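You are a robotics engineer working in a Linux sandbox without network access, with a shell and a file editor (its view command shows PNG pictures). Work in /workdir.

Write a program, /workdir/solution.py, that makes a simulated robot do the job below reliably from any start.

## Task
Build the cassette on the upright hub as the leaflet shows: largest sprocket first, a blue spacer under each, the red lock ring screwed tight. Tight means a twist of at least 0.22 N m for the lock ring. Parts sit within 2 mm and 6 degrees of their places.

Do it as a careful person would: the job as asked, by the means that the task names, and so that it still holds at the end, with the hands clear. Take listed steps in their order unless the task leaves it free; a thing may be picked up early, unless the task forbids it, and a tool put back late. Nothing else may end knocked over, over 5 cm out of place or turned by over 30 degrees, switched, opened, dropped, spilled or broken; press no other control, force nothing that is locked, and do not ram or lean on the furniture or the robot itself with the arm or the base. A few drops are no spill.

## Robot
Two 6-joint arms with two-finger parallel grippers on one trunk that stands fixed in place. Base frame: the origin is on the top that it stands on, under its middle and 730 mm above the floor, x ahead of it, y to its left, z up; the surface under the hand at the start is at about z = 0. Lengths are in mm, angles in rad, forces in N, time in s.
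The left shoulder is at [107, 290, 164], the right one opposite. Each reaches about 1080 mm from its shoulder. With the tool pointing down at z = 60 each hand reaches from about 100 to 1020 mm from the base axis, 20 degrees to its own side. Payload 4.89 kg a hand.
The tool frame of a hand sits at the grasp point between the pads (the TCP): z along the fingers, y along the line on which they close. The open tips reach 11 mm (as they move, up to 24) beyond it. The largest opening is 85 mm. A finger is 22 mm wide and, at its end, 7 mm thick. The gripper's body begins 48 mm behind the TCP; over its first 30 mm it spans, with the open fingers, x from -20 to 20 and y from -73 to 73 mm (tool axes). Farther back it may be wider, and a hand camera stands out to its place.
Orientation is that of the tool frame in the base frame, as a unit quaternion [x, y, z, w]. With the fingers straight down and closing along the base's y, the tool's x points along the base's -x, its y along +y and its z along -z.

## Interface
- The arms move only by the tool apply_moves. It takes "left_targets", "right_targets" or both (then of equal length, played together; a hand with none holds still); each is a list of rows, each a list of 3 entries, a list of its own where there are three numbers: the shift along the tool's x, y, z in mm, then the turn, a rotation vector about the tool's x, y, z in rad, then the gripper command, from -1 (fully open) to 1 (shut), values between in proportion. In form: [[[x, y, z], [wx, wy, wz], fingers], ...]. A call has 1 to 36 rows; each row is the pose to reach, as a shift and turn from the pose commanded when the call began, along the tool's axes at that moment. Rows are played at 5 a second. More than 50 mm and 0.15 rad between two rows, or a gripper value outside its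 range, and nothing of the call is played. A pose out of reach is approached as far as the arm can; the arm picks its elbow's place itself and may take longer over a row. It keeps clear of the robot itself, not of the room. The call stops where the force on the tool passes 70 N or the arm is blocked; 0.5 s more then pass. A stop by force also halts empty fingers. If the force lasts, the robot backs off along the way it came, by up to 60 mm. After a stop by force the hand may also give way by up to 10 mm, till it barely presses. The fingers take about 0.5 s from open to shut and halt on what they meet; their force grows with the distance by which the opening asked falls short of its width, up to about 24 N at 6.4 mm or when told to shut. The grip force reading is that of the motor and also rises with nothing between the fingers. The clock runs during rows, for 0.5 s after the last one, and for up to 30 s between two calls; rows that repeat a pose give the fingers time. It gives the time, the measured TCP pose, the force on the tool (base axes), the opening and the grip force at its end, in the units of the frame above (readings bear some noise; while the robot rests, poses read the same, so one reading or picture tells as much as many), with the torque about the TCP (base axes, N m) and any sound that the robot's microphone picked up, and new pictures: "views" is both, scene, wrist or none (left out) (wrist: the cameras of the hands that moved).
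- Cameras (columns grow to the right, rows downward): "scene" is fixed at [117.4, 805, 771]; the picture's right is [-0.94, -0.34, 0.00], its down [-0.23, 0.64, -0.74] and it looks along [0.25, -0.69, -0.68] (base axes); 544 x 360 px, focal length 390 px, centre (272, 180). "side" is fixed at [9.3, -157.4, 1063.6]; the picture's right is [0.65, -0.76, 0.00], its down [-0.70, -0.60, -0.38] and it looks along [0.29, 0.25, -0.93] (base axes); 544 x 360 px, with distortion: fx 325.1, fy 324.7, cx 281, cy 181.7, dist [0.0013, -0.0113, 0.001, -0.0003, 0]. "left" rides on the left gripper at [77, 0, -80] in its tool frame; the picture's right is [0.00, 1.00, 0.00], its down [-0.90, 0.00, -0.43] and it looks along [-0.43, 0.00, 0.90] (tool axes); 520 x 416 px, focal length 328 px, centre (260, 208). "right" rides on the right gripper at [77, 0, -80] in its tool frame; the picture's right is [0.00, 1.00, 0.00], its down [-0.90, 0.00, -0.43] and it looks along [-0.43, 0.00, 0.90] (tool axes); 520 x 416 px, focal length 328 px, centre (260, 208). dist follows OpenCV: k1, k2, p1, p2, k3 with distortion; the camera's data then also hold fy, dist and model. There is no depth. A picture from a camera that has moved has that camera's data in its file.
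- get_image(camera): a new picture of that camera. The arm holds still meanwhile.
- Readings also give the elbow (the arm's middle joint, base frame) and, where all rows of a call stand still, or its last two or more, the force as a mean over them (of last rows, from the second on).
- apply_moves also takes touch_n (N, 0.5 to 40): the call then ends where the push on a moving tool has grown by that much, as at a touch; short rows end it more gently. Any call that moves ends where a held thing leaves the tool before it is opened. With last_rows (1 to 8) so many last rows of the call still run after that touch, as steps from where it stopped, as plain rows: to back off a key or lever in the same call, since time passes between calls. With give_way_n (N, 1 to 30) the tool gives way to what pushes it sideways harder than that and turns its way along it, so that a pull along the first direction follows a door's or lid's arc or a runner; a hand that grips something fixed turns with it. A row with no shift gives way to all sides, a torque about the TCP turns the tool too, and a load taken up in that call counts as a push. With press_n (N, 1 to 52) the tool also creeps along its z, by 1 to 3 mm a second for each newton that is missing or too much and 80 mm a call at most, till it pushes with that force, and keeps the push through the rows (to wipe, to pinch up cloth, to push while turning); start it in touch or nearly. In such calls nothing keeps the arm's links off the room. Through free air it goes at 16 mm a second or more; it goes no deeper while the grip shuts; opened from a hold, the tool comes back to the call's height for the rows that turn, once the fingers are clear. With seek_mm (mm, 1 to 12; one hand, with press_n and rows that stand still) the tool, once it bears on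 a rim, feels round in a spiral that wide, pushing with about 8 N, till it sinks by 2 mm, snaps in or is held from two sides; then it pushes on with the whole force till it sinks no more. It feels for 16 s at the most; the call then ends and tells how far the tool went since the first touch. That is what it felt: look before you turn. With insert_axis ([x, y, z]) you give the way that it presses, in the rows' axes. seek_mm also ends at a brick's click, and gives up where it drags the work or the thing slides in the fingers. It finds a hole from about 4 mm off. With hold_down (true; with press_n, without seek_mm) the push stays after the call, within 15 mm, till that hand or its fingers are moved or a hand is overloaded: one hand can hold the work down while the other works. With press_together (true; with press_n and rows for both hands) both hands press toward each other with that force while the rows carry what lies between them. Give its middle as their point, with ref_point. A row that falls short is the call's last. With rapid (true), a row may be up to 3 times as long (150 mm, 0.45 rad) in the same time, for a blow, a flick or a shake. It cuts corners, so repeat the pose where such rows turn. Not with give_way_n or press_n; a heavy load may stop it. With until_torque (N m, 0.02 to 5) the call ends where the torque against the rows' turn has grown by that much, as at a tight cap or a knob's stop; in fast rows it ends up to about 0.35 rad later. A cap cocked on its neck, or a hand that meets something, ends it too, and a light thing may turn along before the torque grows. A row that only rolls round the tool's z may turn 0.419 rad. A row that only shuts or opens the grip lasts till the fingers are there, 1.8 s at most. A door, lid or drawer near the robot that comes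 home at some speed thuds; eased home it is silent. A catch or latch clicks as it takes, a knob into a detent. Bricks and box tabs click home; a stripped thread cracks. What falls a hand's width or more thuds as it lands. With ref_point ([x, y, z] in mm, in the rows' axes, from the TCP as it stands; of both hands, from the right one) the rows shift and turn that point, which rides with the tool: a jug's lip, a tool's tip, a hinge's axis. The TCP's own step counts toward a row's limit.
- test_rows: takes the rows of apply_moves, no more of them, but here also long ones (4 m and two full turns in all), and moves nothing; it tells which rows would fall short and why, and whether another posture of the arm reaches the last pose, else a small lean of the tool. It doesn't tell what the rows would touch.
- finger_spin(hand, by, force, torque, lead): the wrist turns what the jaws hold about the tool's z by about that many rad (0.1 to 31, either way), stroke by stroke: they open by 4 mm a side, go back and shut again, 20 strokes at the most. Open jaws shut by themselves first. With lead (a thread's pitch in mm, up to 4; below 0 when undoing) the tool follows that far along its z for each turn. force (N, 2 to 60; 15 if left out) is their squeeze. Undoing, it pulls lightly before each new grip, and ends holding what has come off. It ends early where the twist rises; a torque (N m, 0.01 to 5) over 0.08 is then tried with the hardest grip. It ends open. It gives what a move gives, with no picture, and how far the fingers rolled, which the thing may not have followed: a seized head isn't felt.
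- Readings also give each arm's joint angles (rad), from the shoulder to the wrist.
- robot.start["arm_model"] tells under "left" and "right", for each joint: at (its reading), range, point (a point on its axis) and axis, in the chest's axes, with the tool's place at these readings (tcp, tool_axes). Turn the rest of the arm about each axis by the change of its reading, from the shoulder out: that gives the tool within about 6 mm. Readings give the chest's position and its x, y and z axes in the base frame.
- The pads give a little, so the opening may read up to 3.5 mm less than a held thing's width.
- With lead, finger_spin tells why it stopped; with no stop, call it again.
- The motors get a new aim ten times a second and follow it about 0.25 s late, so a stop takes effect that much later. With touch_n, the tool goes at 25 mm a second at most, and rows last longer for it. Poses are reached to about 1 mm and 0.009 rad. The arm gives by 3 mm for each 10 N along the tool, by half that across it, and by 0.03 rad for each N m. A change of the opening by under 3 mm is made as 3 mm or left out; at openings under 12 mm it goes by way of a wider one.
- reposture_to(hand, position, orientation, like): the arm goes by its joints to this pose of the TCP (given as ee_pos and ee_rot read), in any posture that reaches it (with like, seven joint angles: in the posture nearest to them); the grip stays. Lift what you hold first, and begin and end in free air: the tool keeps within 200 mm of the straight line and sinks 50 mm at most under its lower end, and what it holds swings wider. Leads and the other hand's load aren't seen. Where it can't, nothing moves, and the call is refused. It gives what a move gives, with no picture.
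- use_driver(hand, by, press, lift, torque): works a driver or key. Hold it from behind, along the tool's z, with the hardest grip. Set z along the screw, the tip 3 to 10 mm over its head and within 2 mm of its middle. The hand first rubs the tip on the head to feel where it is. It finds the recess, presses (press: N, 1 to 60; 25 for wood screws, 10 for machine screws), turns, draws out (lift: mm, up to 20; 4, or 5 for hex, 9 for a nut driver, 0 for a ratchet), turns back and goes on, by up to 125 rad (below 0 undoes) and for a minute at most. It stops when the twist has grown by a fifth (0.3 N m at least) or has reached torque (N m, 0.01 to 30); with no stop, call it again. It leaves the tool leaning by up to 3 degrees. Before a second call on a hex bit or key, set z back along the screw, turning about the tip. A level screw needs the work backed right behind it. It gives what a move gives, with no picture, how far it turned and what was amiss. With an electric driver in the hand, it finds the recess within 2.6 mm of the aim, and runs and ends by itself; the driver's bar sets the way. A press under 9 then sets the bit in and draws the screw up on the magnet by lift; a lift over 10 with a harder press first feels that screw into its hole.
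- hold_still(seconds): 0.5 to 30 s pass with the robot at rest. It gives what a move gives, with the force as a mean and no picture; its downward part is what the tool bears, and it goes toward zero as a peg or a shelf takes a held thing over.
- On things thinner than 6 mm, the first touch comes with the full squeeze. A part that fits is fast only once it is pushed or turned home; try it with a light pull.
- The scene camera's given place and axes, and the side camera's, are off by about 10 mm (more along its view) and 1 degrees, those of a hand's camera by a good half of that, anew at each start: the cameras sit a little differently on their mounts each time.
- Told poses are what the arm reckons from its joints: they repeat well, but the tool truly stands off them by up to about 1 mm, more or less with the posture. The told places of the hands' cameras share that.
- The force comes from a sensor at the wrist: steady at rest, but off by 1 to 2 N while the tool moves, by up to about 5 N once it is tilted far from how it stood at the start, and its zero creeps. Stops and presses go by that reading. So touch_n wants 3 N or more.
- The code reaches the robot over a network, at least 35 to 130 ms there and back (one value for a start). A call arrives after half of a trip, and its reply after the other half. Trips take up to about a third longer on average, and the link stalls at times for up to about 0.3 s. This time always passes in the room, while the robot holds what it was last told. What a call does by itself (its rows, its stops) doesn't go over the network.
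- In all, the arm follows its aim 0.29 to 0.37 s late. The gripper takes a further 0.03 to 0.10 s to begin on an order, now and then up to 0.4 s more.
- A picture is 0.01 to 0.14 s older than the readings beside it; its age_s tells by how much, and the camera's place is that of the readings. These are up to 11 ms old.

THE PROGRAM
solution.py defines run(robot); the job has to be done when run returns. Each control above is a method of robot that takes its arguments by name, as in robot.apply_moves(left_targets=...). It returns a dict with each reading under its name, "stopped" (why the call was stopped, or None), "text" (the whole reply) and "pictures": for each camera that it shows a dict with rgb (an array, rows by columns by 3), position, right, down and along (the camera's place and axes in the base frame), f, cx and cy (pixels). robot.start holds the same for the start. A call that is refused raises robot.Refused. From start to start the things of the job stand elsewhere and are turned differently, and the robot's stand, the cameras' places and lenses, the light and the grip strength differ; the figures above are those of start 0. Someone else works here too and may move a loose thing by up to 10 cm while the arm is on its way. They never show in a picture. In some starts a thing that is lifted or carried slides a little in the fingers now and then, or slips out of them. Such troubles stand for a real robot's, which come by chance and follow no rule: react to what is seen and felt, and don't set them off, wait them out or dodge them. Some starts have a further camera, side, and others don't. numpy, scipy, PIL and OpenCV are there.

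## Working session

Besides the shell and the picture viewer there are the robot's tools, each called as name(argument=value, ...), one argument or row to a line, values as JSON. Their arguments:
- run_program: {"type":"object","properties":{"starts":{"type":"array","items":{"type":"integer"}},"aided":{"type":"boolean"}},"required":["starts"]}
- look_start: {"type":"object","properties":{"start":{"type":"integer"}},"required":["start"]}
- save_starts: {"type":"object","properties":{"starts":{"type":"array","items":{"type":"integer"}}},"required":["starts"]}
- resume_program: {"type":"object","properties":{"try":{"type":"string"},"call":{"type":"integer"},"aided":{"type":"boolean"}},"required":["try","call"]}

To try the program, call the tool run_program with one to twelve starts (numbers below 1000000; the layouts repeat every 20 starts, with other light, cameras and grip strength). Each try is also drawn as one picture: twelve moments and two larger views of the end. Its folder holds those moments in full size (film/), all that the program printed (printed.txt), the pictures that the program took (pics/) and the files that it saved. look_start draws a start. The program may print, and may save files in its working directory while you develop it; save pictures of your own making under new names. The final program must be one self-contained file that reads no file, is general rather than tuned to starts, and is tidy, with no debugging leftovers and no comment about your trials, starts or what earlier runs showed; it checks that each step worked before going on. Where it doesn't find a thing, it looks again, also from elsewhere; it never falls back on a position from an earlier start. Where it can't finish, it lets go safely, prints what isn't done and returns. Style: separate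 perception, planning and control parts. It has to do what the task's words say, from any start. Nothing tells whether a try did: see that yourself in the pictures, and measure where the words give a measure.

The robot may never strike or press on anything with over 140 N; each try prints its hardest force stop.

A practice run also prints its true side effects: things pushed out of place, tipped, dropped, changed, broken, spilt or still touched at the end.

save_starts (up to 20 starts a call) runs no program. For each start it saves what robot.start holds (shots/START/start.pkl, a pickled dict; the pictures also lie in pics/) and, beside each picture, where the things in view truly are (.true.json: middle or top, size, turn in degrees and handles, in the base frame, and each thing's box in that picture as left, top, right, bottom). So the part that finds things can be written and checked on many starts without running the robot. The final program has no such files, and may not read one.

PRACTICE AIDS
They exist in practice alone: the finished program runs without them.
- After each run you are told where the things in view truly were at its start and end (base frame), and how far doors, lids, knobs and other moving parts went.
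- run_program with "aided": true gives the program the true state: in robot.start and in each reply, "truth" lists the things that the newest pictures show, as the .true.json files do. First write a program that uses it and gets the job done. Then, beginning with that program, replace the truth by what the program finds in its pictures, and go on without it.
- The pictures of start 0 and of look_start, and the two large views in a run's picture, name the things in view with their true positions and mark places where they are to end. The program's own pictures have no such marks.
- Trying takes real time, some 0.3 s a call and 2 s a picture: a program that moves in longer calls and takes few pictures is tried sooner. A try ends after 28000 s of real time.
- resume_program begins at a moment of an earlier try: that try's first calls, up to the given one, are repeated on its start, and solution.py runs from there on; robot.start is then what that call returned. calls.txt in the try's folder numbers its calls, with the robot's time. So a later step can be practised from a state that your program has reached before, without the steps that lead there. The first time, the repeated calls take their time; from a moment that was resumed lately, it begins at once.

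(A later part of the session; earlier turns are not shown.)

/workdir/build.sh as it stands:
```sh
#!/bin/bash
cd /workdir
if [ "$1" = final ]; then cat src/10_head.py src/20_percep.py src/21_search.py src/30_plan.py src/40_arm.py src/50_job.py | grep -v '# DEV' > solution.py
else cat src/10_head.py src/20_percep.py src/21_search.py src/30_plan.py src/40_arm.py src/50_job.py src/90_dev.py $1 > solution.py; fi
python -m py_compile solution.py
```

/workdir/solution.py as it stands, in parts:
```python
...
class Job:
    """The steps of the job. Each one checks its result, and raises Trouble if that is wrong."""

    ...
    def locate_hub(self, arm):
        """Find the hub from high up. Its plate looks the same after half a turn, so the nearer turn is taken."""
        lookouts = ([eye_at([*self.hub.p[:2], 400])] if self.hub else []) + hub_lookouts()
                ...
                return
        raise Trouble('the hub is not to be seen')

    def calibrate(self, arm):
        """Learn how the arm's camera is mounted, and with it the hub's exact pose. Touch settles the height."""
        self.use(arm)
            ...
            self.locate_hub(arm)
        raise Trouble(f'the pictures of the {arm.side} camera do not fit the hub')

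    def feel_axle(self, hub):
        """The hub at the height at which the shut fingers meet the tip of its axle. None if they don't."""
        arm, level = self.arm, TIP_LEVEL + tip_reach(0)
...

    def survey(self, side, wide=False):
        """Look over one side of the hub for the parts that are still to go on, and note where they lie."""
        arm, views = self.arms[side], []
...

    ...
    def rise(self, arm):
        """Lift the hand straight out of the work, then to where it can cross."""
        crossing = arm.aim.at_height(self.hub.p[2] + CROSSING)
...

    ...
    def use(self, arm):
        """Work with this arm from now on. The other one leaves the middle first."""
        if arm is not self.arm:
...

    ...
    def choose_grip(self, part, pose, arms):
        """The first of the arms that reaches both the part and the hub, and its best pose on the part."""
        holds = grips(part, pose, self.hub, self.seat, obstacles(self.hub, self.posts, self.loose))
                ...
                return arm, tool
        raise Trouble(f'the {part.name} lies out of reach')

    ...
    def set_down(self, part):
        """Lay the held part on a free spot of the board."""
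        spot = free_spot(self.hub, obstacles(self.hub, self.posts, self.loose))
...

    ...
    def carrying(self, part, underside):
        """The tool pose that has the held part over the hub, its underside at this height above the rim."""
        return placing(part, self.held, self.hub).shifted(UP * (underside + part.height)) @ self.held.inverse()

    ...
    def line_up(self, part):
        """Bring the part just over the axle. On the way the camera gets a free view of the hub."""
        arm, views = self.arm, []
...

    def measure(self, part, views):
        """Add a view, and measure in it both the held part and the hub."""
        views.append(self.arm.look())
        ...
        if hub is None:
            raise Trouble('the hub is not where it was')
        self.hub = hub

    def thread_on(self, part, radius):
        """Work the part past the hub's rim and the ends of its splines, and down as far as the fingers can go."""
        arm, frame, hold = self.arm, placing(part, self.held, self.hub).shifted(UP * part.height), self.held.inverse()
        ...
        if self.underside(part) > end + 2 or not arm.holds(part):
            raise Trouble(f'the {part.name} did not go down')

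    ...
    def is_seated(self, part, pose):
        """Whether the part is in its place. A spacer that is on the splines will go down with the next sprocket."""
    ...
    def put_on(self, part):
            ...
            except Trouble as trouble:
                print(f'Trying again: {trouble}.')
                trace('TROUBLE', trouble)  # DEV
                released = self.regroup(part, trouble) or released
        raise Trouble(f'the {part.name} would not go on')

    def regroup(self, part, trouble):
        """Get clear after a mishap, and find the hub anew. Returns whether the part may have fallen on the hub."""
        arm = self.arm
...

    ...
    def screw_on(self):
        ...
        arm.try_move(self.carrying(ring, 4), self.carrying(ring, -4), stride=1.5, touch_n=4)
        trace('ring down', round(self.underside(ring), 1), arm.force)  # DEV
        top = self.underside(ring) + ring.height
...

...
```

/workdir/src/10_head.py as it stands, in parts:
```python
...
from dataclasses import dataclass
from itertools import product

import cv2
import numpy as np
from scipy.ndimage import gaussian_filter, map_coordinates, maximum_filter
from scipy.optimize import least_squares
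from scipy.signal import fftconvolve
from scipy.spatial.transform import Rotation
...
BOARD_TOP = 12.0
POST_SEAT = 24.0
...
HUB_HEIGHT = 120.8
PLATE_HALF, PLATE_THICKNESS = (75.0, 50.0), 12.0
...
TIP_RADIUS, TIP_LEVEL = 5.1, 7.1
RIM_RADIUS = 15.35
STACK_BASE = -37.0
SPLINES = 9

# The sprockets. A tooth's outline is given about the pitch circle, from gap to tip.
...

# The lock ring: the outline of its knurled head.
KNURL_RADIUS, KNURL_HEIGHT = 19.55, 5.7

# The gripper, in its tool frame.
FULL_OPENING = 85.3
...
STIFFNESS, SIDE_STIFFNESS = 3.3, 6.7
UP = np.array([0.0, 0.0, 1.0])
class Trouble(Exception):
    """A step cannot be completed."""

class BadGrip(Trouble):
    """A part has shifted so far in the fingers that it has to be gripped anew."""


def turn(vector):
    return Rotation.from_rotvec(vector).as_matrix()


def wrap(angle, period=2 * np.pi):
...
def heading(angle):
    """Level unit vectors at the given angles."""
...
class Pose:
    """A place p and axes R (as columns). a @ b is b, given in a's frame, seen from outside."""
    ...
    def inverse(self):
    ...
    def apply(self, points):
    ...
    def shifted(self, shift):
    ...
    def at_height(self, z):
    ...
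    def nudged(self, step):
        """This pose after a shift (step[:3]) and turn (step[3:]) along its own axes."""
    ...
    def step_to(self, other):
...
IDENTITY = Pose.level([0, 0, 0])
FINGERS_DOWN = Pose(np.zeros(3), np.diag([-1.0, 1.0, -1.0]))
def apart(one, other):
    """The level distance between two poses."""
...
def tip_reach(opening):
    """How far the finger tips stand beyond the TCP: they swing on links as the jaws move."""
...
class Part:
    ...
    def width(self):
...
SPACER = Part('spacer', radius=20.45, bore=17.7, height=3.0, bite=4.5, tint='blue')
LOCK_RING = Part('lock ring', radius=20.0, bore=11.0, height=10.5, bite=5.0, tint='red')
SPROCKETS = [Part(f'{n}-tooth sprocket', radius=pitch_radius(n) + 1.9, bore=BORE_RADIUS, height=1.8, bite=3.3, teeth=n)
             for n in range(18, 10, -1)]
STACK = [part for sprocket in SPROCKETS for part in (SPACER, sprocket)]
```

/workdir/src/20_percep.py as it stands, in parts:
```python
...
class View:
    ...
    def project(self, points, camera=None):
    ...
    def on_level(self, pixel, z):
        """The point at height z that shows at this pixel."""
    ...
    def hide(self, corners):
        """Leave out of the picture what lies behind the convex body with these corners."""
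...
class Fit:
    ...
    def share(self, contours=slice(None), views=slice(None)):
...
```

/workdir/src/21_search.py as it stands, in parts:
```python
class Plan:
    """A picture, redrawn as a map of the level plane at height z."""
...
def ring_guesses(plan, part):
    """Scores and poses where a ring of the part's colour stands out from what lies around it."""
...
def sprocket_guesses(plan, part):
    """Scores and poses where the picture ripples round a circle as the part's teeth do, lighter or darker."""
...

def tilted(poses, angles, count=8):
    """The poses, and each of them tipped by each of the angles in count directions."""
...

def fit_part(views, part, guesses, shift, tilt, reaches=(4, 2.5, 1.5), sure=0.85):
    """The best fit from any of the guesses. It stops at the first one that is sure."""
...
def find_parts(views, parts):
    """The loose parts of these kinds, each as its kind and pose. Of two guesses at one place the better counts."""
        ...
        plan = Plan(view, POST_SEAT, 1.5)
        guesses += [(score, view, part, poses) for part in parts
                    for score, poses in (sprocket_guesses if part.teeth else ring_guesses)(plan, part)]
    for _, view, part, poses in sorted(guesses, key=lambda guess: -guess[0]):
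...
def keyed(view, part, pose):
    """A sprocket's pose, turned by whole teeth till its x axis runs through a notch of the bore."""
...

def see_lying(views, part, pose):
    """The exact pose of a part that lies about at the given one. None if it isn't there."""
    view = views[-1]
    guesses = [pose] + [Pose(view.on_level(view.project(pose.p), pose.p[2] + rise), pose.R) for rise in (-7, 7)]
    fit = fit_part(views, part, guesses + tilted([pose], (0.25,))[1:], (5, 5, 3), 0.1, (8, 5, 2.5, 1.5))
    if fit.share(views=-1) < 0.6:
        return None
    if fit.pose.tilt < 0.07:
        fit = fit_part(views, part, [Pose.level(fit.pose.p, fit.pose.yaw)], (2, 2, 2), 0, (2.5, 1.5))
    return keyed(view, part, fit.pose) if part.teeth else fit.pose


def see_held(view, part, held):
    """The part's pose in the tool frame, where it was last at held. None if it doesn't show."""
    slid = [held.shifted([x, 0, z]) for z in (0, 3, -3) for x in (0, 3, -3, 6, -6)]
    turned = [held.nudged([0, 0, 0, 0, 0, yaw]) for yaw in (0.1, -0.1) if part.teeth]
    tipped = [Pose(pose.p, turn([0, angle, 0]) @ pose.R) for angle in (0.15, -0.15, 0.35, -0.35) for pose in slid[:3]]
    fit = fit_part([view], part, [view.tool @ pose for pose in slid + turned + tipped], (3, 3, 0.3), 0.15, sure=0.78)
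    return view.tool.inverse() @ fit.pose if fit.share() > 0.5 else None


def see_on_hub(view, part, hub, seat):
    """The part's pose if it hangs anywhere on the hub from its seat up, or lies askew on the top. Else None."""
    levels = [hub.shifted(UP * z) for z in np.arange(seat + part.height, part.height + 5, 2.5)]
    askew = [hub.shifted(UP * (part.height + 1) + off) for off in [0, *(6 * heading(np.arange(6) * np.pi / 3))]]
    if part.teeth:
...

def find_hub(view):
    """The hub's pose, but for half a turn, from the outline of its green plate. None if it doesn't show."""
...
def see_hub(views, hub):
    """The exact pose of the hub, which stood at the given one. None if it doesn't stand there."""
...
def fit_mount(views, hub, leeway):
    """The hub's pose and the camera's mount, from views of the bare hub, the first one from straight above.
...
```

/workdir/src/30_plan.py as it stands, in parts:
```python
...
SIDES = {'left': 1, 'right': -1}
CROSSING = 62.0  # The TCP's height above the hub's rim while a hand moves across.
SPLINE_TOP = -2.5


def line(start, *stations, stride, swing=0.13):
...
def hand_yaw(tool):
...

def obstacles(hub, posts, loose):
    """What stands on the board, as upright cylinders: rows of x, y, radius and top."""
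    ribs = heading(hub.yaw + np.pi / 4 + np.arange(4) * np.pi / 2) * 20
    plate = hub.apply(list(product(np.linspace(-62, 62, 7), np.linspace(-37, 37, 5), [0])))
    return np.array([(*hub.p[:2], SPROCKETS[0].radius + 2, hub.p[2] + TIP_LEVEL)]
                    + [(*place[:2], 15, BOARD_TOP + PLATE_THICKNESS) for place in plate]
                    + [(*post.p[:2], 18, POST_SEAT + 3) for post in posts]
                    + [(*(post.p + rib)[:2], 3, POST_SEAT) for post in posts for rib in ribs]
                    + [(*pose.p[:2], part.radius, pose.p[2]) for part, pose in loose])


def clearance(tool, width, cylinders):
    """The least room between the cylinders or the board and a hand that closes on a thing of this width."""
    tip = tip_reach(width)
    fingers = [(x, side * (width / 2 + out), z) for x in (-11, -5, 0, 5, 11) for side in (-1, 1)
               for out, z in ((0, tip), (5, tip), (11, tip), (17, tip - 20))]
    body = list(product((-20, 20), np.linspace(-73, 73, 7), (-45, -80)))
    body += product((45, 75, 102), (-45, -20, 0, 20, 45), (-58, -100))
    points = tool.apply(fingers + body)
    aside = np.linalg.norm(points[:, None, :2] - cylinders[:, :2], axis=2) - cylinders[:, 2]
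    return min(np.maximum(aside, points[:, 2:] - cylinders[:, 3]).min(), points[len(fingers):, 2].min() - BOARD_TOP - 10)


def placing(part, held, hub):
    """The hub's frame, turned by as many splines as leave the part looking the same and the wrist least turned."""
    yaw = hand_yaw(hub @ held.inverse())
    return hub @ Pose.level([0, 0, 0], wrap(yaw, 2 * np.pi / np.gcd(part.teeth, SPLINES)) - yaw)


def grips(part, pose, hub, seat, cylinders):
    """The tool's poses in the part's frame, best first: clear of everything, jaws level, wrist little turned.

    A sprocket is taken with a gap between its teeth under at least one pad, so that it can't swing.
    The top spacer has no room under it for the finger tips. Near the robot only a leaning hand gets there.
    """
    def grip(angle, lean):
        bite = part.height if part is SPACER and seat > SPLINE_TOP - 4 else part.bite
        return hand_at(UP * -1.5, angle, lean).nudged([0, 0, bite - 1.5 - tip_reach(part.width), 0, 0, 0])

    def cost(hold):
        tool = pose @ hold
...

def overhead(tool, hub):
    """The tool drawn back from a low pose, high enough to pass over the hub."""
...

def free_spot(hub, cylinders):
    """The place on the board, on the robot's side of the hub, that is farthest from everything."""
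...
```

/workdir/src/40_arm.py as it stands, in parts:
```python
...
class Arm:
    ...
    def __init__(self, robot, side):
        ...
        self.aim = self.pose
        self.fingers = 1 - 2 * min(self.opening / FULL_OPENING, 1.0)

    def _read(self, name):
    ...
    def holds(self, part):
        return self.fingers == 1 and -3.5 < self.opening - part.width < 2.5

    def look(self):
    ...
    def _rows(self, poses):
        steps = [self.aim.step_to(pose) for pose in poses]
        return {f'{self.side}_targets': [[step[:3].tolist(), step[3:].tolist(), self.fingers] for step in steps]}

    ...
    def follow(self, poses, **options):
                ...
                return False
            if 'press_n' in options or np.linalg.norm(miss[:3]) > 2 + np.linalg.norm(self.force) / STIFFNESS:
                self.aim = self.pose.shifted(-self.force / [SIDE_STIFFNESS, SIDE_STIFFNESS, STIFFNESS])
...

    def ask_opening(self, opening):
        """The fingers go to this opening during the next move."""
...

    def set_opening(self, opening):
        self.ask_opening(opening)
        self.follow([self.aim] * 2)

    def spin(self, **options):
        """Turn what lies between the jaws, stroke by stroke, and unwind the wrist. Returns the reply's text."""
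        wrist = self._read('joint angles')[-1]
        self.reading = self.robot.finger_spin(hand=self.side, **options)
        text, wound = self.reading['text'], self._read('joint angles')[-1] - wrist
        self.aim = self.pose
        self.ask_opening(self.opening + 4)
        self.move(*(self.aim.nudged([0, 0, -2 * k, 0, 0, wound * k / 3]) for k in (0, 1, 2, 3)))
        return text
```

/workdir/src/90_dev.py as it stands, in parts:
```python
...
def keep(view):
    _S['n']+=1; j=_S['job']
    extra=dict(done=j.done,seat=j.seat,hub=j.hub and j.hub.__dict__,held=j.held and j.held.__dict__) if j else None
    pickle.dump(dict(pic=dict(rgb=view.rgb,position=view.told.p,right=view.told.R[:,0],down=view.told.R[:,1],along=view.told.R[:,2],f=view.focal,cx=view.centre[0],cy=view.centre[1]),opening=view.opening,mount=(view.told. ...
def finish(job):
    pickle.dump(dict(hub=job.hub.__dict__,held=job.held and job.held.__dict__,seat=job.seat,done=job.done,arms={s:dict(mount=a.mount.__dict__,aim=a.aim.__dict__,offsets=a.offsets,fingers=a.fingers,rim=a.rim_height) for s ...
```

resume_program(
  try="030_start5",
  call=51,
)

```text
start 5: the program ran to its end; ended at 357 s after 234 calls; force stops 0; side effects: none; picture: runs/034_start5/film.png
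truly, at the start (base frame, mm): cassette spacer middle [220.0, 235.0, 26.0], turned -90.0 degrees; eighteen tooth sprocket middle [417.0, -40.0, 25.0], turned -90.0 degrees; cassette spacer middle [220.0, 325.0, 26.0], turned -90.0 degrees; seventeen tooth sprocket middle [213.0, -145.0, 25.0], turned -73.0 degrees; cassette spacer middle [220.0, 415.0, 26.0], turned -90.0 degrees; sixteen tooth sprocket middle [417.0, -250.0, 25.0], turned -56.0 degrees; cassette spacer middle [315.0, 235.0, 26.0], turned -90.0 degrees; fifteen tooth sprocket middle [315.0, -145.0, 25.0], turned -39.0 degrees; cassette spacer middle [315.0, 325.0, 26.0], turned -90.0 degrees; fourteen tooth sprocket middle [417.0, -145.0, 25.0], turned -22.0 degrees; cassette spacer middle [315.0, 415.0, 26.0], turned -90.0 degrees; thirteen tooth sprocket middle [213.0, -40.0, 25.0], turned -5.0 degrees; twelve tooth sprocket middle [315.0, -250.0, 25.0], turned 12.0 degrees; cassette spacer middle [410.0, 325.0, 26.0], turned -90.0 degrees; eleven tooth sprocket middle [315.0, -40.0, 25.0], turned 29.0 degrees; lock ring middle [401.0, 499.0, 15.0], turned 137.0 degrees
truly, at the end (base frame, mm): cassette spacer middle [220.0, 235.0, 26.0], turned -90.0 degrees; eighteen tooth sprocket middle [417.0, -40.0, 25.0], turned -90.0 degrees; cassette spacer middle [220.0, 325.0, 26.0], turned -90.0 degrees; seventeen tooth sprocket middle [213.0, -145.0, 25.0], turned -73.0 degrees; cassette spacer middle [220.0, 415.0, 26.0], turned -90.0 degrees; sixteen tooth sprocket middle [417.0, -250.0, 25.0], turned -56.0 degrees; cassette spacer middle [315.0, 235.0, 26.0], turned -90.0 degrees; fifteen tooth sprocket middle [315.0, -145.0, 25.0], turned -39.0 degrees; cassette spacer middle [315.0,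 325.0, 26.0], turned -90.0 degrees; fourteen tooth sprocket middle [222.0, 53.0, 13.0], turned 19.0 degrees; cassette spacer middle [315.0, 415.0, 26.0], turned -90.0 degrees; thirteen tooth sprocket middle [213.0, -40.0, 25.0], turned -5.0 degrees; cassette spacer middle [410.0, 235.0, 26.0], turned -90.0 degrees; twelve tooth sprocket middle [315.0, -250.0, 25.0], turned 12.0 degrees; cassette spacer middle [410.0, 325.0, 26.0], turned -90.0 degrees; eleven tooth sprocket middle [315.0, -40.0, 25.0], turned 29.0 degrees
(5, 0) 70 [228.  96.] 17 no (59.5 f3 z12.6 F6.2 roll-0.25 T0.13) (56.4 f8 z13.9 F9.8 roll-0.49 T0.26)
(5, 0) 102 [227.  92.] 17 no (60.7 f2 z12.6 F5.0 roll-0.12 T0.13) (55.7 f4 z14.2 F11.1 roll-0.18 T0.08)
(5, 0) 64 [228.  92.] 17 no (60.7 f1 z12.6 F5.1 roll-0.11 T0.05) (57.1 f7 z14.1 F9.8 roll-0.35 T0.28)
(-5, 0) 70 [227.  91.] 17 no (61.2 f1 z12.5 F4.7 roll-0.12 T0.10) (57.6 f0 z14.3 F-0.2 roll-0.37 T0.01)
(-5, 0) 102 [228.  85.] 16 no (58.1 f2 z14.0 F9.3 roll-0.44 T0.24) (58.1 f2 z14.0 F9.2 roll-0.44 T0.25)
(-5, 0) 64 [228.  85.] 16 no (61.2 f2 z12.6 F5.1 roll0.01 T0.21) (57.1 f0 z14.2 F2.4 roll-0.50 T0.10)
(8, 0) 70 [227.  77.] 17 no (61.2 f2 z12.7 F5.6 roll0.00 T0.26) (55.7 f5 z14.0 F12.6 roll-0.23 T0.23)
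(8, 0) 102 [227.  76.] 16 no (59.3 f3 z13.8 F10.9 roll0.06 T0.25) (54.7 f2 z14.2 F3.6 roll-0.26 T0.03)
(8, 0) 64 [227.  76.] 16 no (60.0 f4 z12.7 F8.6 roll-0.22 T0.14) (57.6 f2 z13.6 F4.4 roll-1.09 T0.18)
(-8, 0) 70 [227.  74.] 16 no (59.3 f3 z13.3 F6.1 roll-0.37 T0.16) (55.7 f6 z13.8 F9.4 roll-0.24 T0.29)
(-8, 0) 102 [227.  71.] 15 no (60.7 f1 z12.9 F5.8 roll-0.18 T0.22) (55.2 f4 z14.1 F10.8 roll-0.09 T0.15)
(-8, 0) 64 [227.  70.] 15 no (60.7 f2 z12.5 F4.8 roll-0.13 T0.06) (56.9 f7 z13.9 F8.6 roll-0.36 T0.25)
(0, 0.03) 70 [226.  68.] 15 no (59.5 f3 z12.9 F6.2 roll-0.32 T0.25) (55.9 f7 z13.7 F8.9 roll-0.55 T0.28)
(0, 0.03) 102 [225.  64.] 15 no (57.1 f3 z14.1 F8.2 roll-0.25 T0.13) (57.1 f3 z14.1 F8.3 roll-0.25 T0.11)
(0, 0.03) 64 [225.  64.] 15 no (61.2 f2 z12.7 F5.2 roll-0.06 T0.08) (57.6 f0 z14.1 F1.8 roll-0.53 T0.05)
(0, -0.03) 70 [222.  60.] 21 no (59.3 f5 z13.7 F9.1 roll0.11 T0.32) (57.6 f0 z14.5 F0.1 roll-0.26 T-0.03)
(0, -0.03) 102 [222.  58.] 20 no (61.2 f1 z12.9 F4.7 roll0.12 T0.10) (54.7 f4 z14.4 F12.3 roll-0.18 T0.07)
(0, -0.03) 64 [223.  58.] 20 no (61.2 f1 z12.7 F5.1 roll-0.17 T0.02) (57.1 f0 z13.9 F1.9 roll-0.78 T0.08)
```

```bash
cd /workdir; mkdir -p old && cp -r src old/src_v1 && python - <<'E'
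p='src/10_head.py'; s=open(p).read()
s=s.replace("from scipy.optimize import least_squares\n","")
s=s.replace("STACK_BASE = -37.0\nSPLINES = 9\n","SPLINES, SPLINE_TOP, STACK_BASE = 9, -2.5, -37.0\nTHREAD_START, THREAD_PITCH = 3.0, 1.0\n")
s=s.replace("""# The lock ring: the outline of its knurled head.
KNURL_RADIUS, KNURL_HEIGHT = 19.55, 5.7
""","""# The lock ring: its knurled head, and the twist in N m that it is given (0.22 is the least).
KNURL_RADIUS, KNURL_HEIGHT = 19.55, 5.7
TIGHT = 0.33
""")
s=s.replace("height=1.8, bite=3.3, teeth=n)","height=1.8, bite=4.2, teeth=n)")
s=s.replace("""STACK = [part for sprocket in SPROCKETS for part in (SPACER, sprocket)]

""","""
# The parts in their order, and how far above the hub's rim the underside of each is let go.
STACK = [part for sprocket in SPROCKETS for part in (SPACER, sprocket)] + [LOCK_RING]
SEATS = STACK_BASE + np.cumsum([0] + [part.height for part in STACK[:-1]])
STACK_TOP, SEATS[-1] = SEATS[-1], THREAD_START
""")
s=s.replace('''class BadGrip(Trouble):
    """A part has shifted so far in the fingers that it has to be gripped anew."""
''','''class BadGrip(Trouble):
    """A part has shifted so far in the fingers that it has to be gripped anew."""


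class BadStack(Trouble):
    """Something is amiss under the lock ring, so that this has to come off again."""
''')
open(p,'w').write(s)

p='src/21_search.py'; s=open(p).read()
old=s[s.index('def see_lying'):s.index('def see_held')]
new='''def see_lying(views, part, pose):
    """The exact pose of a part that lies about at the given one. None if it isn't there."""
    view = views[-1]
    guesses = [pose] + [Pose(view.on_level(view.project(pose.p), pose.p[2] + rise), pose.R) for rise in (-7, 7)]
    fit = fit_part(views, part, guesses + tilted([pose], (0.25,))[1:], (5, 5, 3), 0.1, (8, 5, 2.5, 1.5))
    if fit.share(views=-1) < 0.6:
        return None
    if fit.pose.tilt < 0.07:
        fit = fit_part(views, part, [Pose.level(fit.pose.p, fit.pose.yaw)], (2, 2, 2), 0, (2.5, 1.5))
    return keyed(view, part, fit.pose) if part.teeth else fit.pose


def see_nearby(view, part, pose):
    """The pose of a part that lay at the given one, and may have been pushed a little since. None if it is gone."""
    found = see_lying([view], part, pose)
    if found is None:
        guesses = [guess for _, poses in part_guesses(Plan(view, pose.p[2], 1.0), part) for guess in poses
                   if apart(guess, pose) < 40]
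        found = guesses and see_lying([view], part, fit_part([view], part, guesses, (5, 5, 3), 0.1).pose)
    return found or None


'''
s=s.replace(old,new)
s=s.replace('''def tilted(poses''','''def part_guesses(plan, part):
    return sprocket_guesses(plan, part) if part.teeth else ring_guesses(plan, part)


def tilted(poses''')
s=s.replace('''        guesses += [(score, view, part, poses) for part in parts
                    for score, poses in (sprocket_guesses if part.teeth else ring_guesses)(plan, part)]''','''        guesses += [(score, view, part, poses) for part in parts for score, poses in part_guesses(plan, part)]''')
s=s.replace('''def find_hub(view):''','''def see_under_ring(view, ring, hub):
    """The pose of the top sprocket, from its teeth that show round the lock ring. None if they don't."""
    head = heading(np.arange(24) * np.pi / 12) * (LOCK_RING.radius + 0.5)
    view.hide(ring.apply(np.vstack([head, head - UP * KNURL_HEIGHT, head * 0.75 - UP * LOCK_RING.height])))
    return see_on_hub(view, SPROCKETS[-1], hub, SEATS[-2])


def find_hub(view):''')
s=s.replace("levels = [hub.shifted(UP * z) for z in np.arange(seat + part.height, part.height + 5, 2.5)]","levels = [hub.shifted(UP * (z + part.height)) for z in np.arange(seat, 5, 2.5)]")
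s=s.replace("askew = [hub.shifted(UP * (part.height + 1) + off)","askew = [hub.shifted(UP * (part.height + 1.5) + off)")
open(p,'w').write(s)

p='src/30_plan.py'; s=open(p).read()
s=s.replace("SPLINE_TOP = -2.5\n","")
old=s[s.index('def obstacles'):s.index('def overhead')]
new='''def obstacles(hub, posts, loose):
    """What stands on the board, as upright cylinders: rows of x, y, radius and top. posts are in the hub's frame."""
    ribs = heading(np.pi / 4 + np.arange(4) * np.pi / 2) * 20
    plate = hub.apply(list(product(np.linspace(-62, 62, 7), np.linspace(-37, 37, 5), [0])))
    return np.array([(*hub.p[:2], SPROCKETS[0].radius + 2, hub.p[2] + TIP_LEVEL)]
                    + [(*place[:2], 15, BOARD_TOP + PLATE_THICKNESS) for place in plate]
                    + [(*hub.apply(post)[:2], 18, POST_SEAT + 3) for post in posts]
                    + [(*hub.apply(post + rib)[:2], 3, POST_SEAT) for post in posts for rib in ribs]
                    + [(*pose.p[:2], part.radius, pose.p[2]) for part, pose in loose])


def clearance(tool, width, cylinders):
    """The least room between the cylinders or the board and a hand that closes on a thing of this width."""
    tip = tip_reach(width)
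    fingers = [(x, side * (width / 2 + out), z) for x in (-11, -5, 0, 5, 11) for side in (-1, 1)
               for out, z in ((0, tip), (5, tip), (11, tip), (17, tip - 20))]
    body = list(product((-20, 20), np.linspace(-73, 73, 7), (-45, -80)))
    body += product((45, 75, 102), (-45, -20, 0, 20, 45), (-58, -100))
    body += [42 * out + UP * z for out in heading(np.arange(12) * np.pi / 6) for z in (-80, -130)]
    points = tool.apply(fingers + body)
    aside = np.linalg.norm(points[:, None, :2] - cylinders[:, :2], axis=2) - cylinders[:, 2]
    room = np.maximum(aside, points[:, 2:] - cylinders[:, 3]).min()
    return min(room, points[len(fingers):, 2].min() - BOARD_TOP - 10)


def placing(part, held, hub):
    """The hub's frame, turned by as many splines as leave the part looking the same and the wrist least turned."""
    yaw = hand_yaw(hub @ held.inverse())
    return hub @ Pose.level([0, 0, 0], wrap(yaw, 2 * np.pi / np.gcd(part.teeth, SPLINES)) - yaw)


def grips(part, pose, hub, seat, cylinders, failed):
    """The tool's poses in the part's frame, best first.

    A good grip is clear of everything, has the jaws level and the wrist little turned both here and at the hub,
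    and is unlike the tool poses that failed. It has a gap between a sprocket's teeth under a pad.
    The hand leans where it has to: near the robot, near the hub, and on a part that lies aslant.
    """
    # The top spacer has to get past the ends of the splines before the finger tips meet the sprocket under it.
    bite = part.height + 0.4 if part is SPACER and seat > SPLINE_TOP - 4 else part.bite
    gaps = np.lcm(part.teeth, 2) if part.teeth else 24
    between = round(50 / gaps)
    first = np.pi / 2 if part.teeth else hub.yaw - pose.yaw

    def rated(step, lean):
        hold = hand_at(UP * -1.5, first + step * 2 * np.pi / gaps / between, lean)
        hold = hold.nudged([0, 0, bite - 1.5 - tip_reach(part.width), 0, 0, 0])
        tool, placed = pose @ hold, placing(part, hold.inverse(), hub) @ hold
        turned = np.hypot(hand_yaw(tool), hand_yaw(placed)) + 0.3 * (step % between > 0)
        aslant = 8 * abs(tool.R[2, 1]) + 4 * abs(lean) + 8 * max(np.pi - tool.tilt - 0.5, 0)
        cramped = 0.5 * max(2 - clearance(tool, part.width, cylinders), 0)
        repeated = sum(4 * (abs(tool.R[:, 1] @ other.R[:, 1]) > np.cos(0.07)) for other in failed)
        return turned + aslant + cramped + repeated, hold

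    best = [rating for lean in (0, 0.22, 0.4, 0.55, -0.22, -0.4)
            for rating in sorted((rated(step, lean) for step in range(gaps * between)), key=itemgetter(0))[:6]]
    return [hold for _, hold in sorted(best, key=itemgetter(0))]


'''
s=s.replace(old,new)
s=s.replace('''def free_spot(''','''def is_seated(part, local, seat):
    """Whether a part, given in the hub's frame, is in its place.

    A spacer that is on the splines will go down with the next sprocket. The lock ring has to sit on its thread.
    """
    above, centred = local.p[2] - part.height - seat, apart(local, IDENTITY) < 1.3
    if part is SPACER:
        return centred and (above < 1.5 or local.p[2] < SPLINE_TOP + 0.5)
    if part is LOCK_RING:
        return centred and above < 1.5 and local.tilt < 0.09
    turned = abs(wrap(local.yaw, 2 * np.pi / np.gcd(part.teeth, SPLINES)))
    return centred and above < 1.2 and local.tilt < 0.05 and turned < (0.06 if seat < SPLINE_TOP else 0.08)


def free_spot(''')
open(p,'w').write(s)
p='src/10_head.py'; s=open(p).read()
s=s.replace("from itertools import product\n","from itertools import product\nfrom operator import itemgetter\n")
open(p,'w').write(s)

p='src/40_arm.py'; s=open(p).read()
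s=s.replace('''        return self.fingers == 1 and -3.5 < self.opening - part.width < 2.5
''','''        return self.asked < part.width - 3 and -1.2 < self.opening - part.width < 2.5
''')
s=s.replace("        self.fingers = 1 - 2 * min(self.opening / FULL_OPENING, 1.0)\n","        self.asked = self.opening  # The fingers go to this opening during the next move.\n")
s=s.replace('''        return {f'{self.side}_targets': [[step[:3].tolist(), step[3:].tolist(), self.fingers] for step in steps]}''','''        fingers = float(np.clip(1 - 2 * self.asked / FULL_OPENING, -1, 1))
        return {f'{self.side}_targets': [[step[:3].tolist(), step[3:].tolist(), fingers] for step in steps]}''')
s=s.replace("            if 'press_n' in options or np.linalg.norm(miss","            if np.linalg.norm(miss")
old=s[s.index('    def ask_opening'):]
new='''    def set_opening(self, opening):
        self.asked = opening
        self.follow([self.aim] * 2)

    def spin(self, part, **options):
        """Turn the part stroke by stroke, then rise a little and unwind the wrist. Returns the reply's text."""
        wrist = self._read('joint angles')[-1]
        self.reading = self.robot.finger_spin(hand=self.side, **options)
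        text, wound = self.reading['text'], self._read('joint angles')[-1] - wrist
        self.aim = self.pose
        self.asked = 0 if self.opening < part.width + 2.5 else part.width + 14
        lifted = self.aim.shifted(UP * 8)
        self.move(lifted, stride=4, touch_n=8)
        self.move(*(lifted.nudged([0, 0, 0, 0, 0, wound * k / 3]) for k in (1, 2, 3)))
        return text
'''
s=s.replace(old,new)
open(p,'w').write(s)
p='src/90_dev.py'; s=open(p).read()
s=s.replace("fingers=a.fingers,","asked=a.asked,").replace("held=job.held and job.held.__dict__,seat=job.seat,done=job.done,arms","posts=job.posts,held=job.held and job.held.__dict__,seat=job.seat,done=job.done,arms")
s=s.replace("extra=dict(done=j.done,seat=j.seat,","extra=dict(side=j.arm.side,clock=max(x.reading['clock'] for x in j.arms.values()),loose=[(STACK.index(k),q.__dict__) for k,q in j.loose],done=j.done,seat=j.seat,")
open(p,'w').write(s)
E
cat > src/50_job.py <<'E'


class Job:
    """The steps of the job. Each one checks its result, and raises Trouble if that is wrong."""

    def __init__(self, robot):
        self.arms = {side: Arm(robot, side) for side in SIDES}
        self.arm = self.arms['right']
        self.hub = None
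        self.posts = []  # Their places, in the hub's frame.
        self.loose = []  # The kinds and poses of the parts that are known to lie about.
        self.done = 0  # How many parts of the stack are in their places.
        self.held = None  # The pose of the part in the fingers, in the tool frame.
        self.failed = []  # The tool poses in which the fingers missed the present part.

    @property
    def part(self):
        return STACK[min(self.done, len(STACK) - 1)]

    @property
    def seat(self):
        return SEATS[min(self.done, len(STACK) - 1)]

    # ----- moving about

    def rise(self):
        """Lift the hand straight out of the work, then to where it can cross."""
        arm = self.arm
        crossing = arm.aim.at_height(self.hub.p[2] + CROSSING)
        if arm.aim.p[2] > crossing.p[2] - 5:
            return
        if apart(arm.aim, self.hub) < 40:
            arm.move(crossing, stride=10)
        else:
            lifted = arm.aim.shifted(UP * 15)
            arm.move(*line(arm.aim, lifted, stride=5), overhead(arm.aim, self.hub), stride=30)

    def park(self):
        self.rise()
        self.arm.move(parking(self.hub, self.arm.side))

    def use(self, arm):
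        """Work with this arm from now on. The other one leaves the middle first."""
        if arm is not self.arm:
            self.park()
        self.arm, self.hub = arm, self.hub.at_height(arm.rim_height)

    # ----- getting to know the work place

    def prepare(self):
        for arm in self.arms.values():
            arm.asked = FULL_OPENING
            arm.move(arm.aim.at_height(max(arm.aim.p[2], 330)), eye_at([370, SIDES[arm.side] * 330, 380]))
        self.locate_hub()
        for side in ('right', 'left'):
            self.use(self.arms[side])
            self.calibrate()
            self.survey(side)
        self.posts = [self.hub.inverse().apply(pose.p) for part, pose in self.loose
                      if part is not LOCK_RING and abs(pose.p[2] - part.height - POST_SEAT) < 5]

    def locate_hub(self):
        """Find the hub from high up. Its plate looks the same after half a turn, so the nearer turn is taken."""
        lookouts = ([eye_at([*self.hub.p[:2], 400])] if self.hub else []) + hub_lookouts()
        for lookout in lookouts:
            hub = find_hub(self.arm.look()) if self.arm.go_if_possible(lookout) else None
            if hub and self.hub:
                hub = Pose.level(hub.at_height(self.hub.p[2]).p, self.hub.yaw + wrap(hub.yaw - self.hub.yaw, np.pi))
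            if hub:
                self.hub = hub
                return
        raise Trouble('the hub is not to be seen')

    def calibrate(self):
        """Learn how the arm's camera is mounted, and with it the hub's exact pose. Touch settles the height."""
        arm = self.arm
        for _ in range(3):
            views = [arm.look() for lookout in mount_lookouts(self.hub) if arm.go_if_possible(lookout)]
            result = fit_mount(views, self.hub, 2) if len(views) > 3 else None
            felt = result and self.feel_axle(result[0])
            result = felt and fit_mount(views, felt, 0)
            self.rise()
            arm.asked = FULL_OPENING
            if result:
                self.hub, arm.mount = result
                arm.rim_height = self.hub.p[2]
                return
            self.locate_hub()
        raise Trouble(f'the pictures of the {arm.side} camera do not fit the hub')

    def feel_axle(self, hub):
        """The hub at the height at which the shut fingers meet the tip of its axle. None if they don't."""
        arm, level = self.arm, TIP_LEVEL + tip_reach(0)
        arm.asked = 0
        arm.move(hand_at(hub.p + UP * CROSSING))
        arm.try_move(hand_at(hub.p + UP * (level + 6)), stride=6, touch_n=6)
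        free = arm.force[2]
        arm.try_move(hand_at(hub.at_height(min(hub.p[2], BOARD_TOP + HUB_HEIGHT)).p + UP * (level - 3)), stride=1.5)
        trace('felt', round(arm.pose.p[2] - level, 2), arm.force)  # DEV
        return hub.at_height(arm.pose.p[2] - level) if arm.force[2] - free > 2.5 else None

    def survey(self, side, wide=False):
        """Look over one side of the hub for the parts that are still to go on, and note where they lie."""
        self.use(self.arms[side])
        self.rise()
        self.arm.asked = FULL_OPENING
        lookouts = part_lookouts(self.hub, side, wide)
        views = [self.arm.look() for lookout in lookouts if self.arm.go_if_possible(lookout)]
        found = find_parts(views, list(dict.fromkeys(STACK[self.done:])))
        self.loose = found + [(part, pose) for part, pose in self.loose
                              if self.side_of(pose) != side and all(apart(pose, other) > 15 for _, other in found)]
        trace('survey', side, wide, *[f'{part.name[:2]}{np.round(pose.p).astype(int)}' for part, pose in found])  # DEV

    def side_of(self, pose):
        return 'left' if pose.p[1] > self.hub.p[1] else 'right'

    def look_for_part(self):
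        """Take a part of the present kind off the list of loose ones, after looking for it if need be."""
        sides = ['right', 'left'] if self.part.teeth else ['left', 'right']
        for search in [None, *product(sides, [False]), *product(sides, [True])]:
            if search:
                self.survey(*search)
            places = [k for k, (kind, _) in enumerate(self.loose) if kind is self.part]
            if places:
                return self.loose.pop(min(places, key=lambda k: self.loose[k][1].p[0]))[1]
        raise Trouble(f'no {self.part.name} is to be seen')

    def look_on_hub(self):
        """Look at the hub with the empty hand. Returns the view, and the present part's pose if it is there."""
        arm, part = self.arm, self.part
        arm.move(arm.aim.at_height(max(arm.aim.p[2], self.hub.p[2] + 42)),
                 hand_at(self.hub.p + UP * 45, hand_yaw(arm.aim)), stride=15)
        view = arm.look()
        self.track_hub([view])
        pose = see_on_hub(view, part, self.hub, STACK_TOP - 4.5 if part is LOCK_RING else self.seat)
        if pose and part.teeth and abs(wrap(pose.yaw - self.hub.yaw)) > 0.06:
            pose = keyed(view, part, pose)
        return view, pose

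    def track_hub(self, views):
        hub = see_hub(views, self.hub)
        if hub is None:
            raise Trouble('the hub is not where it was')
        self.hub = hub

    # ----- picking up and putting down

    def choose_grip(self, pose, arms):
        """The first of the arms that reaches both the part and the hub, and its best pose on the part."""
        part, hub = self.part, self.hub
        holds = grips(part, pose, hub, self.seat, obstacles(hub, self.posts, self.loose), self.failed)
        for arm, hold in product(arms, holds):
            tool, placed = pose @ hold, placing(part, hold.inverse(), hub).shifted(UP * self.seat) @ hold
            if arm.can_reach(overhead(tool, hub), tool.shifted(UP * 25), tool,
                             overhead(tool, hub), overhead(placed, hub), placed):
                return arm, tool
        raise Trouble(f'the {part.name} lies out of reach')

    def fetch(self):
        """Pick up a part of the present kind. Where the fingers miss it, they try at another angle."""
        pose = self.look_for_part()
        arms = sorted(self.arms.values(), key=lambda arm: arm.side != self.side_of(pose))
        for _ in range(12):
            arm, tool = self.choose_grip(pose, arms)
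            self.use(arm)
            self.rise()
            arm.asked = FULL_OPENING
            arm.move(overhead(tool, self.hub))
            pose, tool = self.close_in(pose)
            if self.grasp(pose, tool):
                return
            print(f'The fingers missed the {self.part.name}.')
            self.let_go()
        raise Trouble(f'the fingers keep missing the {self.part.name}')

    def close_in(self, pose):
        """Measure the part from above and again from close by. Returns its pose and the tool's pose to grip it."""
        views = [self.arm.look()]
        pose = see_nearby(views[0], self.part, pose)
        for _ in range(4):
            if pose is None:
                break
            _, tool = self.choose_grip(pose, [self.arm])
            if len(views) > 1 and np.linalg.norm(self.arm.aim.step_to(tool)[3:]) < 0.3:
                return pose, tool
            self.approach(pose, tool)
            views = [views[0], self.arm.look()]
            pose = see_lying(views, self.part, pose)
        raise Trouble(f'the {self.part.name} is not where it was')

    def approach(self, pose, tool):
        self.rise()
        self.arm.asked = self.part.width + 14
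        self.arm.move(overhead(tool, self.hub))
        if not self.arm.try_move(tool.shifted(pose.R[:, 2] * 24), touch_n=6):
            self.failed.append(tool)
            raise Trouble(f'something is in the way to the {self.part.name}')

    def grasp(self, pose, tool):
        """Go down round the part, or till the finger tips touch what it lies on, grip it and lift it.

        The fingers first close to a light touch. Only a deep grip gets the full squeeze: from a shallow one
        the pads would ride over the part. Returns whether the part is held.
        """
        arm, part = self.arm, self.part
        trace('pick', part.name, ps(pose), 'hand', round(np.degrees(hand_yaw(tool))), round(np.pi - tool.tilt, 2))  # DEV
        arm.asked = part.width + 6.5
        arm.try_move(tool.shifted(pose.R[:, 2] * 12), tool, stride=4, touch_n=5)
        arm.set_opening(part.width - 0.3)
        held = arm.pose.inverse() @ pose
        bite = overhang(part, held) + part.height
        arm.set_opening(part.width - (7 if bite > 3.8 else 3.8))
        trace('grip', arm.opening, 'bite', round(bite, 1), arm.force, np.round(tool.step_to(arm.pose)[:3], 1))  # DEV
        if not arm.holds(part):
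            self.failed.append(tool)
            return False
        self.held = held
        self.rise()
        return True

    def let_go(self):
        """Open the fingers and draw them back a little, so that they no longer bear on anything."""
        self.held = None
        self.arm.set_opening(self.part.width + 10)
        self.arm.try_move(self.arm.aim.shifted(UP * 8), stride=4)

    def set_down(self):
        """Lay the held part on a free spot of the board."""
        spot = free_spot(self.hub, obstacles(self.hub, self.posts, self.loose))
        place = placing(self.part, self.held, Pose.level(spot + UP * self.part.height, self.hub.yaw))
        tool = place @ self.held.inverse()
        self.rise()
        self.arm.move(overhead(tool, self.hub))
        self.arm.try_move(tool.shifted(UP * 30), tool, stride=8, touch_n=5)
        self.let_go()

    # ----- putting on

    def carrying(self, underside):
        """The tool pose that has the held part over the hub, its underside at this height above the rim."""
        place = placing(self.part, self.held, self.hub).shifted(UP * (underside + self.part.height))
        return place @ self.held.inverse()

    def underside(self):
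        return (self.arm.pose @ self.held).p[2] - self.part.height - self.hub.p[2]

    def line_up(self):
        """Bring the part just over the axle. On the way the camera gets a free view of the hub."""
        arm, views = self.arm, []
        arm.move(self.carrying(36).shifted(55 * heading(hand_yaw(self.carrying(0)))))
        self.measure(views)
        arm.move(self.carrying(26))
        arm.move(self.carrying(TIP_LEVEL + 7), stride=6, touch_n=6)
        self.measure(views)

    def measure(self, views):
        """Add a view, and measure in it both the held part and the hub."""
        views.append(self.arm.look())
        held = see_held(views[-1], self.part, self.held) if self.arm.holds(self.part) else None
        if held is None:
            raise BadGrip(f'the {self.part.name} is not in the fingers as it was')
        self.held = held
        trace('held', ps(FINGERS_DOWN @ held))  # DEV
        self.track_hub(views)

    def slide_on(self, radius):
        """Work the part past the hub's rim and the ends of its splines, and down as far as the fingers can go."""
        arm, part, hold = self.arm, self.part, self.held.inverse()
        frame = placing(part, self.held, self.hub).shifted(UP * part.height)
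        end = self.seat + max(overhang(part, self.held) - (SPACER.height if part.teeth else 0), 0)
        past = max(SPLINE_TOP - 4, end)
        heights = np.linspace(2.4, past, max(int((2.4 - past) / 0.25), 6))
        tilts = 0.07 * np.clip((heights - past) / 2, 0, 1)
        arm.move(frame.shifted(UP * max(4, past)) @ hold, stride=4, touch_n=5)
        arm.follow([pose @ hold for pose in circling(frame, heights, radius, tilts)])
        trace('entry', round(self.underside(), 1), 'of', round(past, 1), arm.force, arm.twist)  # DEV
        if past > end and arm.force[2] < 5 and not arm.reading['stopped']:
            frame = frame.shifted(arm.force * [1, 1, 0] / SIDE_STIFFNESS)
            heights = np.linspace(past, end, int(past - end) + 5)
            arm.follow([pose @ hold for pose in circling(frame, heights, 0.5)], touch_n=12)
            trace('down', round(self.underside(), 1), 'of', round(end, 1), arm.force, arm.twist)  # DEV
        if self.underside() > end + 2 or not arm.holds(part):
            raise Trouble(f'the {part.name} did not go down')

    def start_thread(self):
        """Lower the lock ring gently till it bears on its thread."""
        self.arm.move(self.carrying(THREAD_START + 4), stride=4, touch_n=5)
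        self.arm.try_move(self.carrying(THREAD_START - 2.5), stride=0.5, touch_n=4)
        trace('ring down', round(self.underside(), 1), self.arm.force)  # DEV

    def put_on(self, on_hub=False):
        """Get the present part into its place, whatever goes amiss on the way. on_hub: it may be there already."""
        part, entries, self.failed = self.part, 0, []
        for _ in range(14):
            try:
                if on_hub:
                    _, pose = self.look_on_hub()
                    if pose and is_seated(part, self.hub.inverse() @ pose, self.seat):
                        self.done += 1
                        return
                    on_hub = pose is not None
                    if on_hub:
                        self.regrip(pose)
                if self.held is None:
                    self.fetch()
                on_hub = False
                self.line_up()
                entries += 1
                if part is LOCK_RING:
                    self.start_thread()
                else:
                    self.slide_on(min(0.5 + 0.3 * entries, 1.7))
                self.let_go()
                on_hub = True
            except Trouble as trouble:
                print(f'Trying again: {trouble}.')
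                trace('TROUBLE', trouble)  # DEV
                on_hub = self.regroup(trouble) or on_hub
        raise Trouble(f'the {part.name} would not go on')

    def regrip(self, pose):
        """Lift the present part off the hub, where it sits badly."""
        print(f'The {self.part.name} is not in its place.')
        _, tool = self.choose_grip(pose, [self.arm])
        self.approach(pose, tool)
        if not self.grasp(pose, tool):
            raise Trouble(f'the fingers missed the {self.part.name}')

    def regroup(self, trouble):
        """Get clear after a mishap, and find the hub anew. Returns whether the part may have fallen on the hub."""
        arm = self.arm
        lost = self.held is not None and not arm.holds(self.part)
        try:
            if not arm.holds(self.part):
                self.let_go()
            elif isinstance(trouble, BadGrip):
                self.set_down()
            self.rise()
        except Trouble:
            self.let_go()
            self.rise()
            lost = True
        if self.held is None:
            self.loose = []
        self.locate_hub()
        return lost

    # ----- the lock ring

    def look_at_ring(self):
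        """The height of the lock ring's top over the rim, and whether the sprocket under it is in its place."""
        view, ring = self.look_on_hub()
        if ring is None:
            raise Trouble('the lock ring is not on the hub')
        sprocket = see_under_ring(view, ring, self.hub)
        seated = sprocket and is_seated(SPROCKETS[-1], self.hub.inverse() @ sprocket, SEATS[-2])
        return ring.p[2] - self.hub.p[2], bool(seated)

    def turn_ring(self, top, turns):
        """Turn the lock ring by its head, clear of the sprocket. Returns whether the twist rose to TIGHT."""
        self.arm.asked = LOCK_RING.width + 10
        self.arm.move(hand_at(self.hub.p + UP * (top + tip_reach(LOCK_RING.width) - 4)), stride=5, touch_n=5)
        options = dict(torque=TIGHT, lead=THREAD_PITCH) if turns > 0 else dict(force=40, lead=-THREAD_PITCH)
        text = self.arm.spin(LOCK_RING, by=turns * 2 * np.pi, **options)
        trace('spin', round(top, 1), [l for l in text.split('\n') if not l.startswith(('left', 'right', 'chest', 'clock', 'truth'))])  # DEV
        return 'rose to the torque' in text

    def tighten(self):
        """Screw the lock ring down till it is felt to be tight, and see that it lies on the top sprocket."""
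        tight = False
        for _ in range(7):
            top, seated = self.look_at_ring()
            if not seated:
                raise BadStack('the top sprocket has shifted under the lock ring')
            if tight and top > STACK_TOP + KNURL_HEIGHT + 1.8:
                raise BadStack('the lock ring jams before it is down')
            if tight:
                return
            tight = self.turn_ring(top, 3)
        raise BadStack('the lock ring does not get tight')

    def take_ring_off(self):
        """Unscrew the lock ring and lay it down."""
        for _ in range(5):
            top, _ = self.look_at_ring()
            self.turn_ring(top, -3)
            if self.arm.holds(LOCK_RING):
                depth = 4 - tip_reach(LOCK_RING.width)
                self.held = hand_at(UP * -depth).inverse()
                self.set_down()
                self.rise()
                self.done = len(STACK) - 2
                return
        raise Trouble('the lock ring does not come off')

    # ----- the whole job

    def build(self):
        self.prepare()
        for attempt in range(3):
            try:
                while self.done < len(STACK):
                    self.put_on(on_hub=attempt > 0 and self.part is not LOCK_RING)
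                self.tighten()
                return
            except BadStack as trouble:
                print(f'Taking the lock ring off again: {trouble}.')
                trace('TROUBLE', trouble)  # DEV
                self.take_ring_off()
        raise Trouble('the lock ring would not go on properly')

    def withdraw(self):
        """Lay down what is still held, and take the hand out of the work."""
        if self.held is not None and self.arm.holds(self.part):
            self.set_down()
        if self.hub:
            self.let_go()
            self.park()

    def report(self):
        missing = [part.name for part in STACK[self.done:]]
        return (f"not on the hub: {', '.join(missing)}; " if missing else '') + 'the lock ring is not known to be tight'


def run(robot):
    job = Job(robot)
    setup(job)  # DEV
    try:
        job.build()
        print('The cassette is built and the lock ring is tight.')
    except (Trouble, robot.Refused) as trouble:
        print(f'Not done ({trouble}): {job.report()}.')
    try:
        job.withdraw()
    except (Trouble, robot.Refused) as trouble:
        print(f'The hand could not be taken clear: {trouble}.')
    finish(job)  # DEV
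E
python - <<'E'
p='/workdir/src/40_arm.py'; s=open(p).read()
s=s.replace('''    def set_opening(''','''    def go_if_possible(self, pose):
        """Move to the pose if it is within reach, and return whether it is."""
        reachable = self.can_reach(pose)
        if reachable:
            self.move(pose)
        return reachable

    def set_opening(''')
open(p,'w').write(s)
E
./build.sh; cat > tmp/a1.py <<'E'
trace=lambda *a:None
exec(open('tmp/off.py').read())
import time
hub=Pose.level([335,95,133],-np.pi/2)
sp=[(SPACER,Pose.level([x,y,27])) for x,y in((220,235),(220,325),(220,415),(315,235),(315,325),(315,415),(410,235),(410,325))]
sk=[(p,Pose.level([x,y,25.8],np.radians(a))) for p,(x,y,a) in zip(SPROCKETS,((417,-40,-90),(213,-145,-73),(417,-250,-56),(315,-145,-39),(417,-145,-22),(213,-40,-5),(315,-250,12),(315,-40,29)))]
posts=[hub.inverse().apply(q.p) for _,q in sp+sk]
print(SEATS,STACK_TOP)
ring=[(LOCK_RING,Pose(np.array([401,503,19.]),turn([-.855,0,0]))),(LOCK_RING,Pose(np.array([404,508,16.]),turn([-.54,0,0])))]
for k,(p,q) in enumerate(sk+sp[:2]+ring):
    t=time.time(); cyl=obstacles(hub,posts,(sk+sp)[k+1:]); H=grips(p,q,hub,-20,cyl,[])
    print(p.name[:6],'%.2fs'%(time.time()-t),[(round(np.degrees(hand_yaw(q@h))),round(np.pi-(q@h).tilt,2),round(np.degrees(hand_yaw(placing(p,h.inverse(),hub)@h))),round(np.pi-h.tilt,2),round(float(clearance(q@h,p.width,cyl)))) for h in H[:3]])
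E
OMP_NUM_THREADS=1 python tmp/a1.py
```

```text
[-37.  -34.  -32.2 -29.2 -27.4 -24.4 -22.6 -19.6 -17.8 -14.8 -13.  -10.   -8.2  -5.2  -3.4  -0.4   3. ] 1.3999999999999986
18-too 0.25s [(0, 0.0, 0, 0.0, 19), (-7, 0.0, -7, 0.0, 18), (7, 0.0, 7, 0.0, 18)]
17-too 0.16s [(6, 0.0, -11, 0.0, 18), (17, 0.0, 0, 0.0, 16), (-4, 0.0, -21, 0.0, 18)]
16-too 0.23s [(12, 0.0, -22, 0.0, 15), (34, 0.0, 0, 0.0, 12), (19, 0.0, -15, 0.0, 14)]
15-too 0.30s [(27, 0.0, -24, 0.0, 10), (15, 0.0, -36, 0.0, 12), (39, 0.0, -12, 0.0, 10)]
14-too 0.27s [(42, 0.0, -26, 0.0, 8), (17, 0.0, -51, 0.0, 10), (36, 0.0, -32, 0.0, 8)]
13-too 0.26s [(43, 0.0, -42, 0.0, 5), (30, 0.0, -55, 0.0, 6), (57, 0.0, -28, 0.0, 6)]
12-too 0.21s [(-18, 0.0, 0, 0.0, 6), (-10, 0.0, 8, 0.0, 7), (12, 0.0, 30, 0.0, 7)]
11-too 0.18s [(54, 0.0, -65, 0.0, 2), (70, 0.0, -49, 0.0, 4), (37, 0.0, -82, 0.0, 2)]
spacer 0.19s [(0, 0.0, -10, 0.0, 2), (8, 0.0, -2, 0.0, 2), (-7, 0.0, -17, 0.0, 2)]
spacer 0.19s [(0, 0.0, -10, 0.0, 2), (8, 0.0, -2, 0.0, 2), (-7, 0.0, -17, 0.0, 2)]
lock r 0.20s [(90, 0.46, 0, 0.4, 45), (-90, 0.46, -20, 0.4, 20), (90, 0.63, 0, 0.22, 36)]
lock r 0.20s [(90, 0.54, 0, 0.0, 37), (-90, 0.54, -20, 0.0, 6), (90, 0.32, 0, 0.22, 47)]
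```

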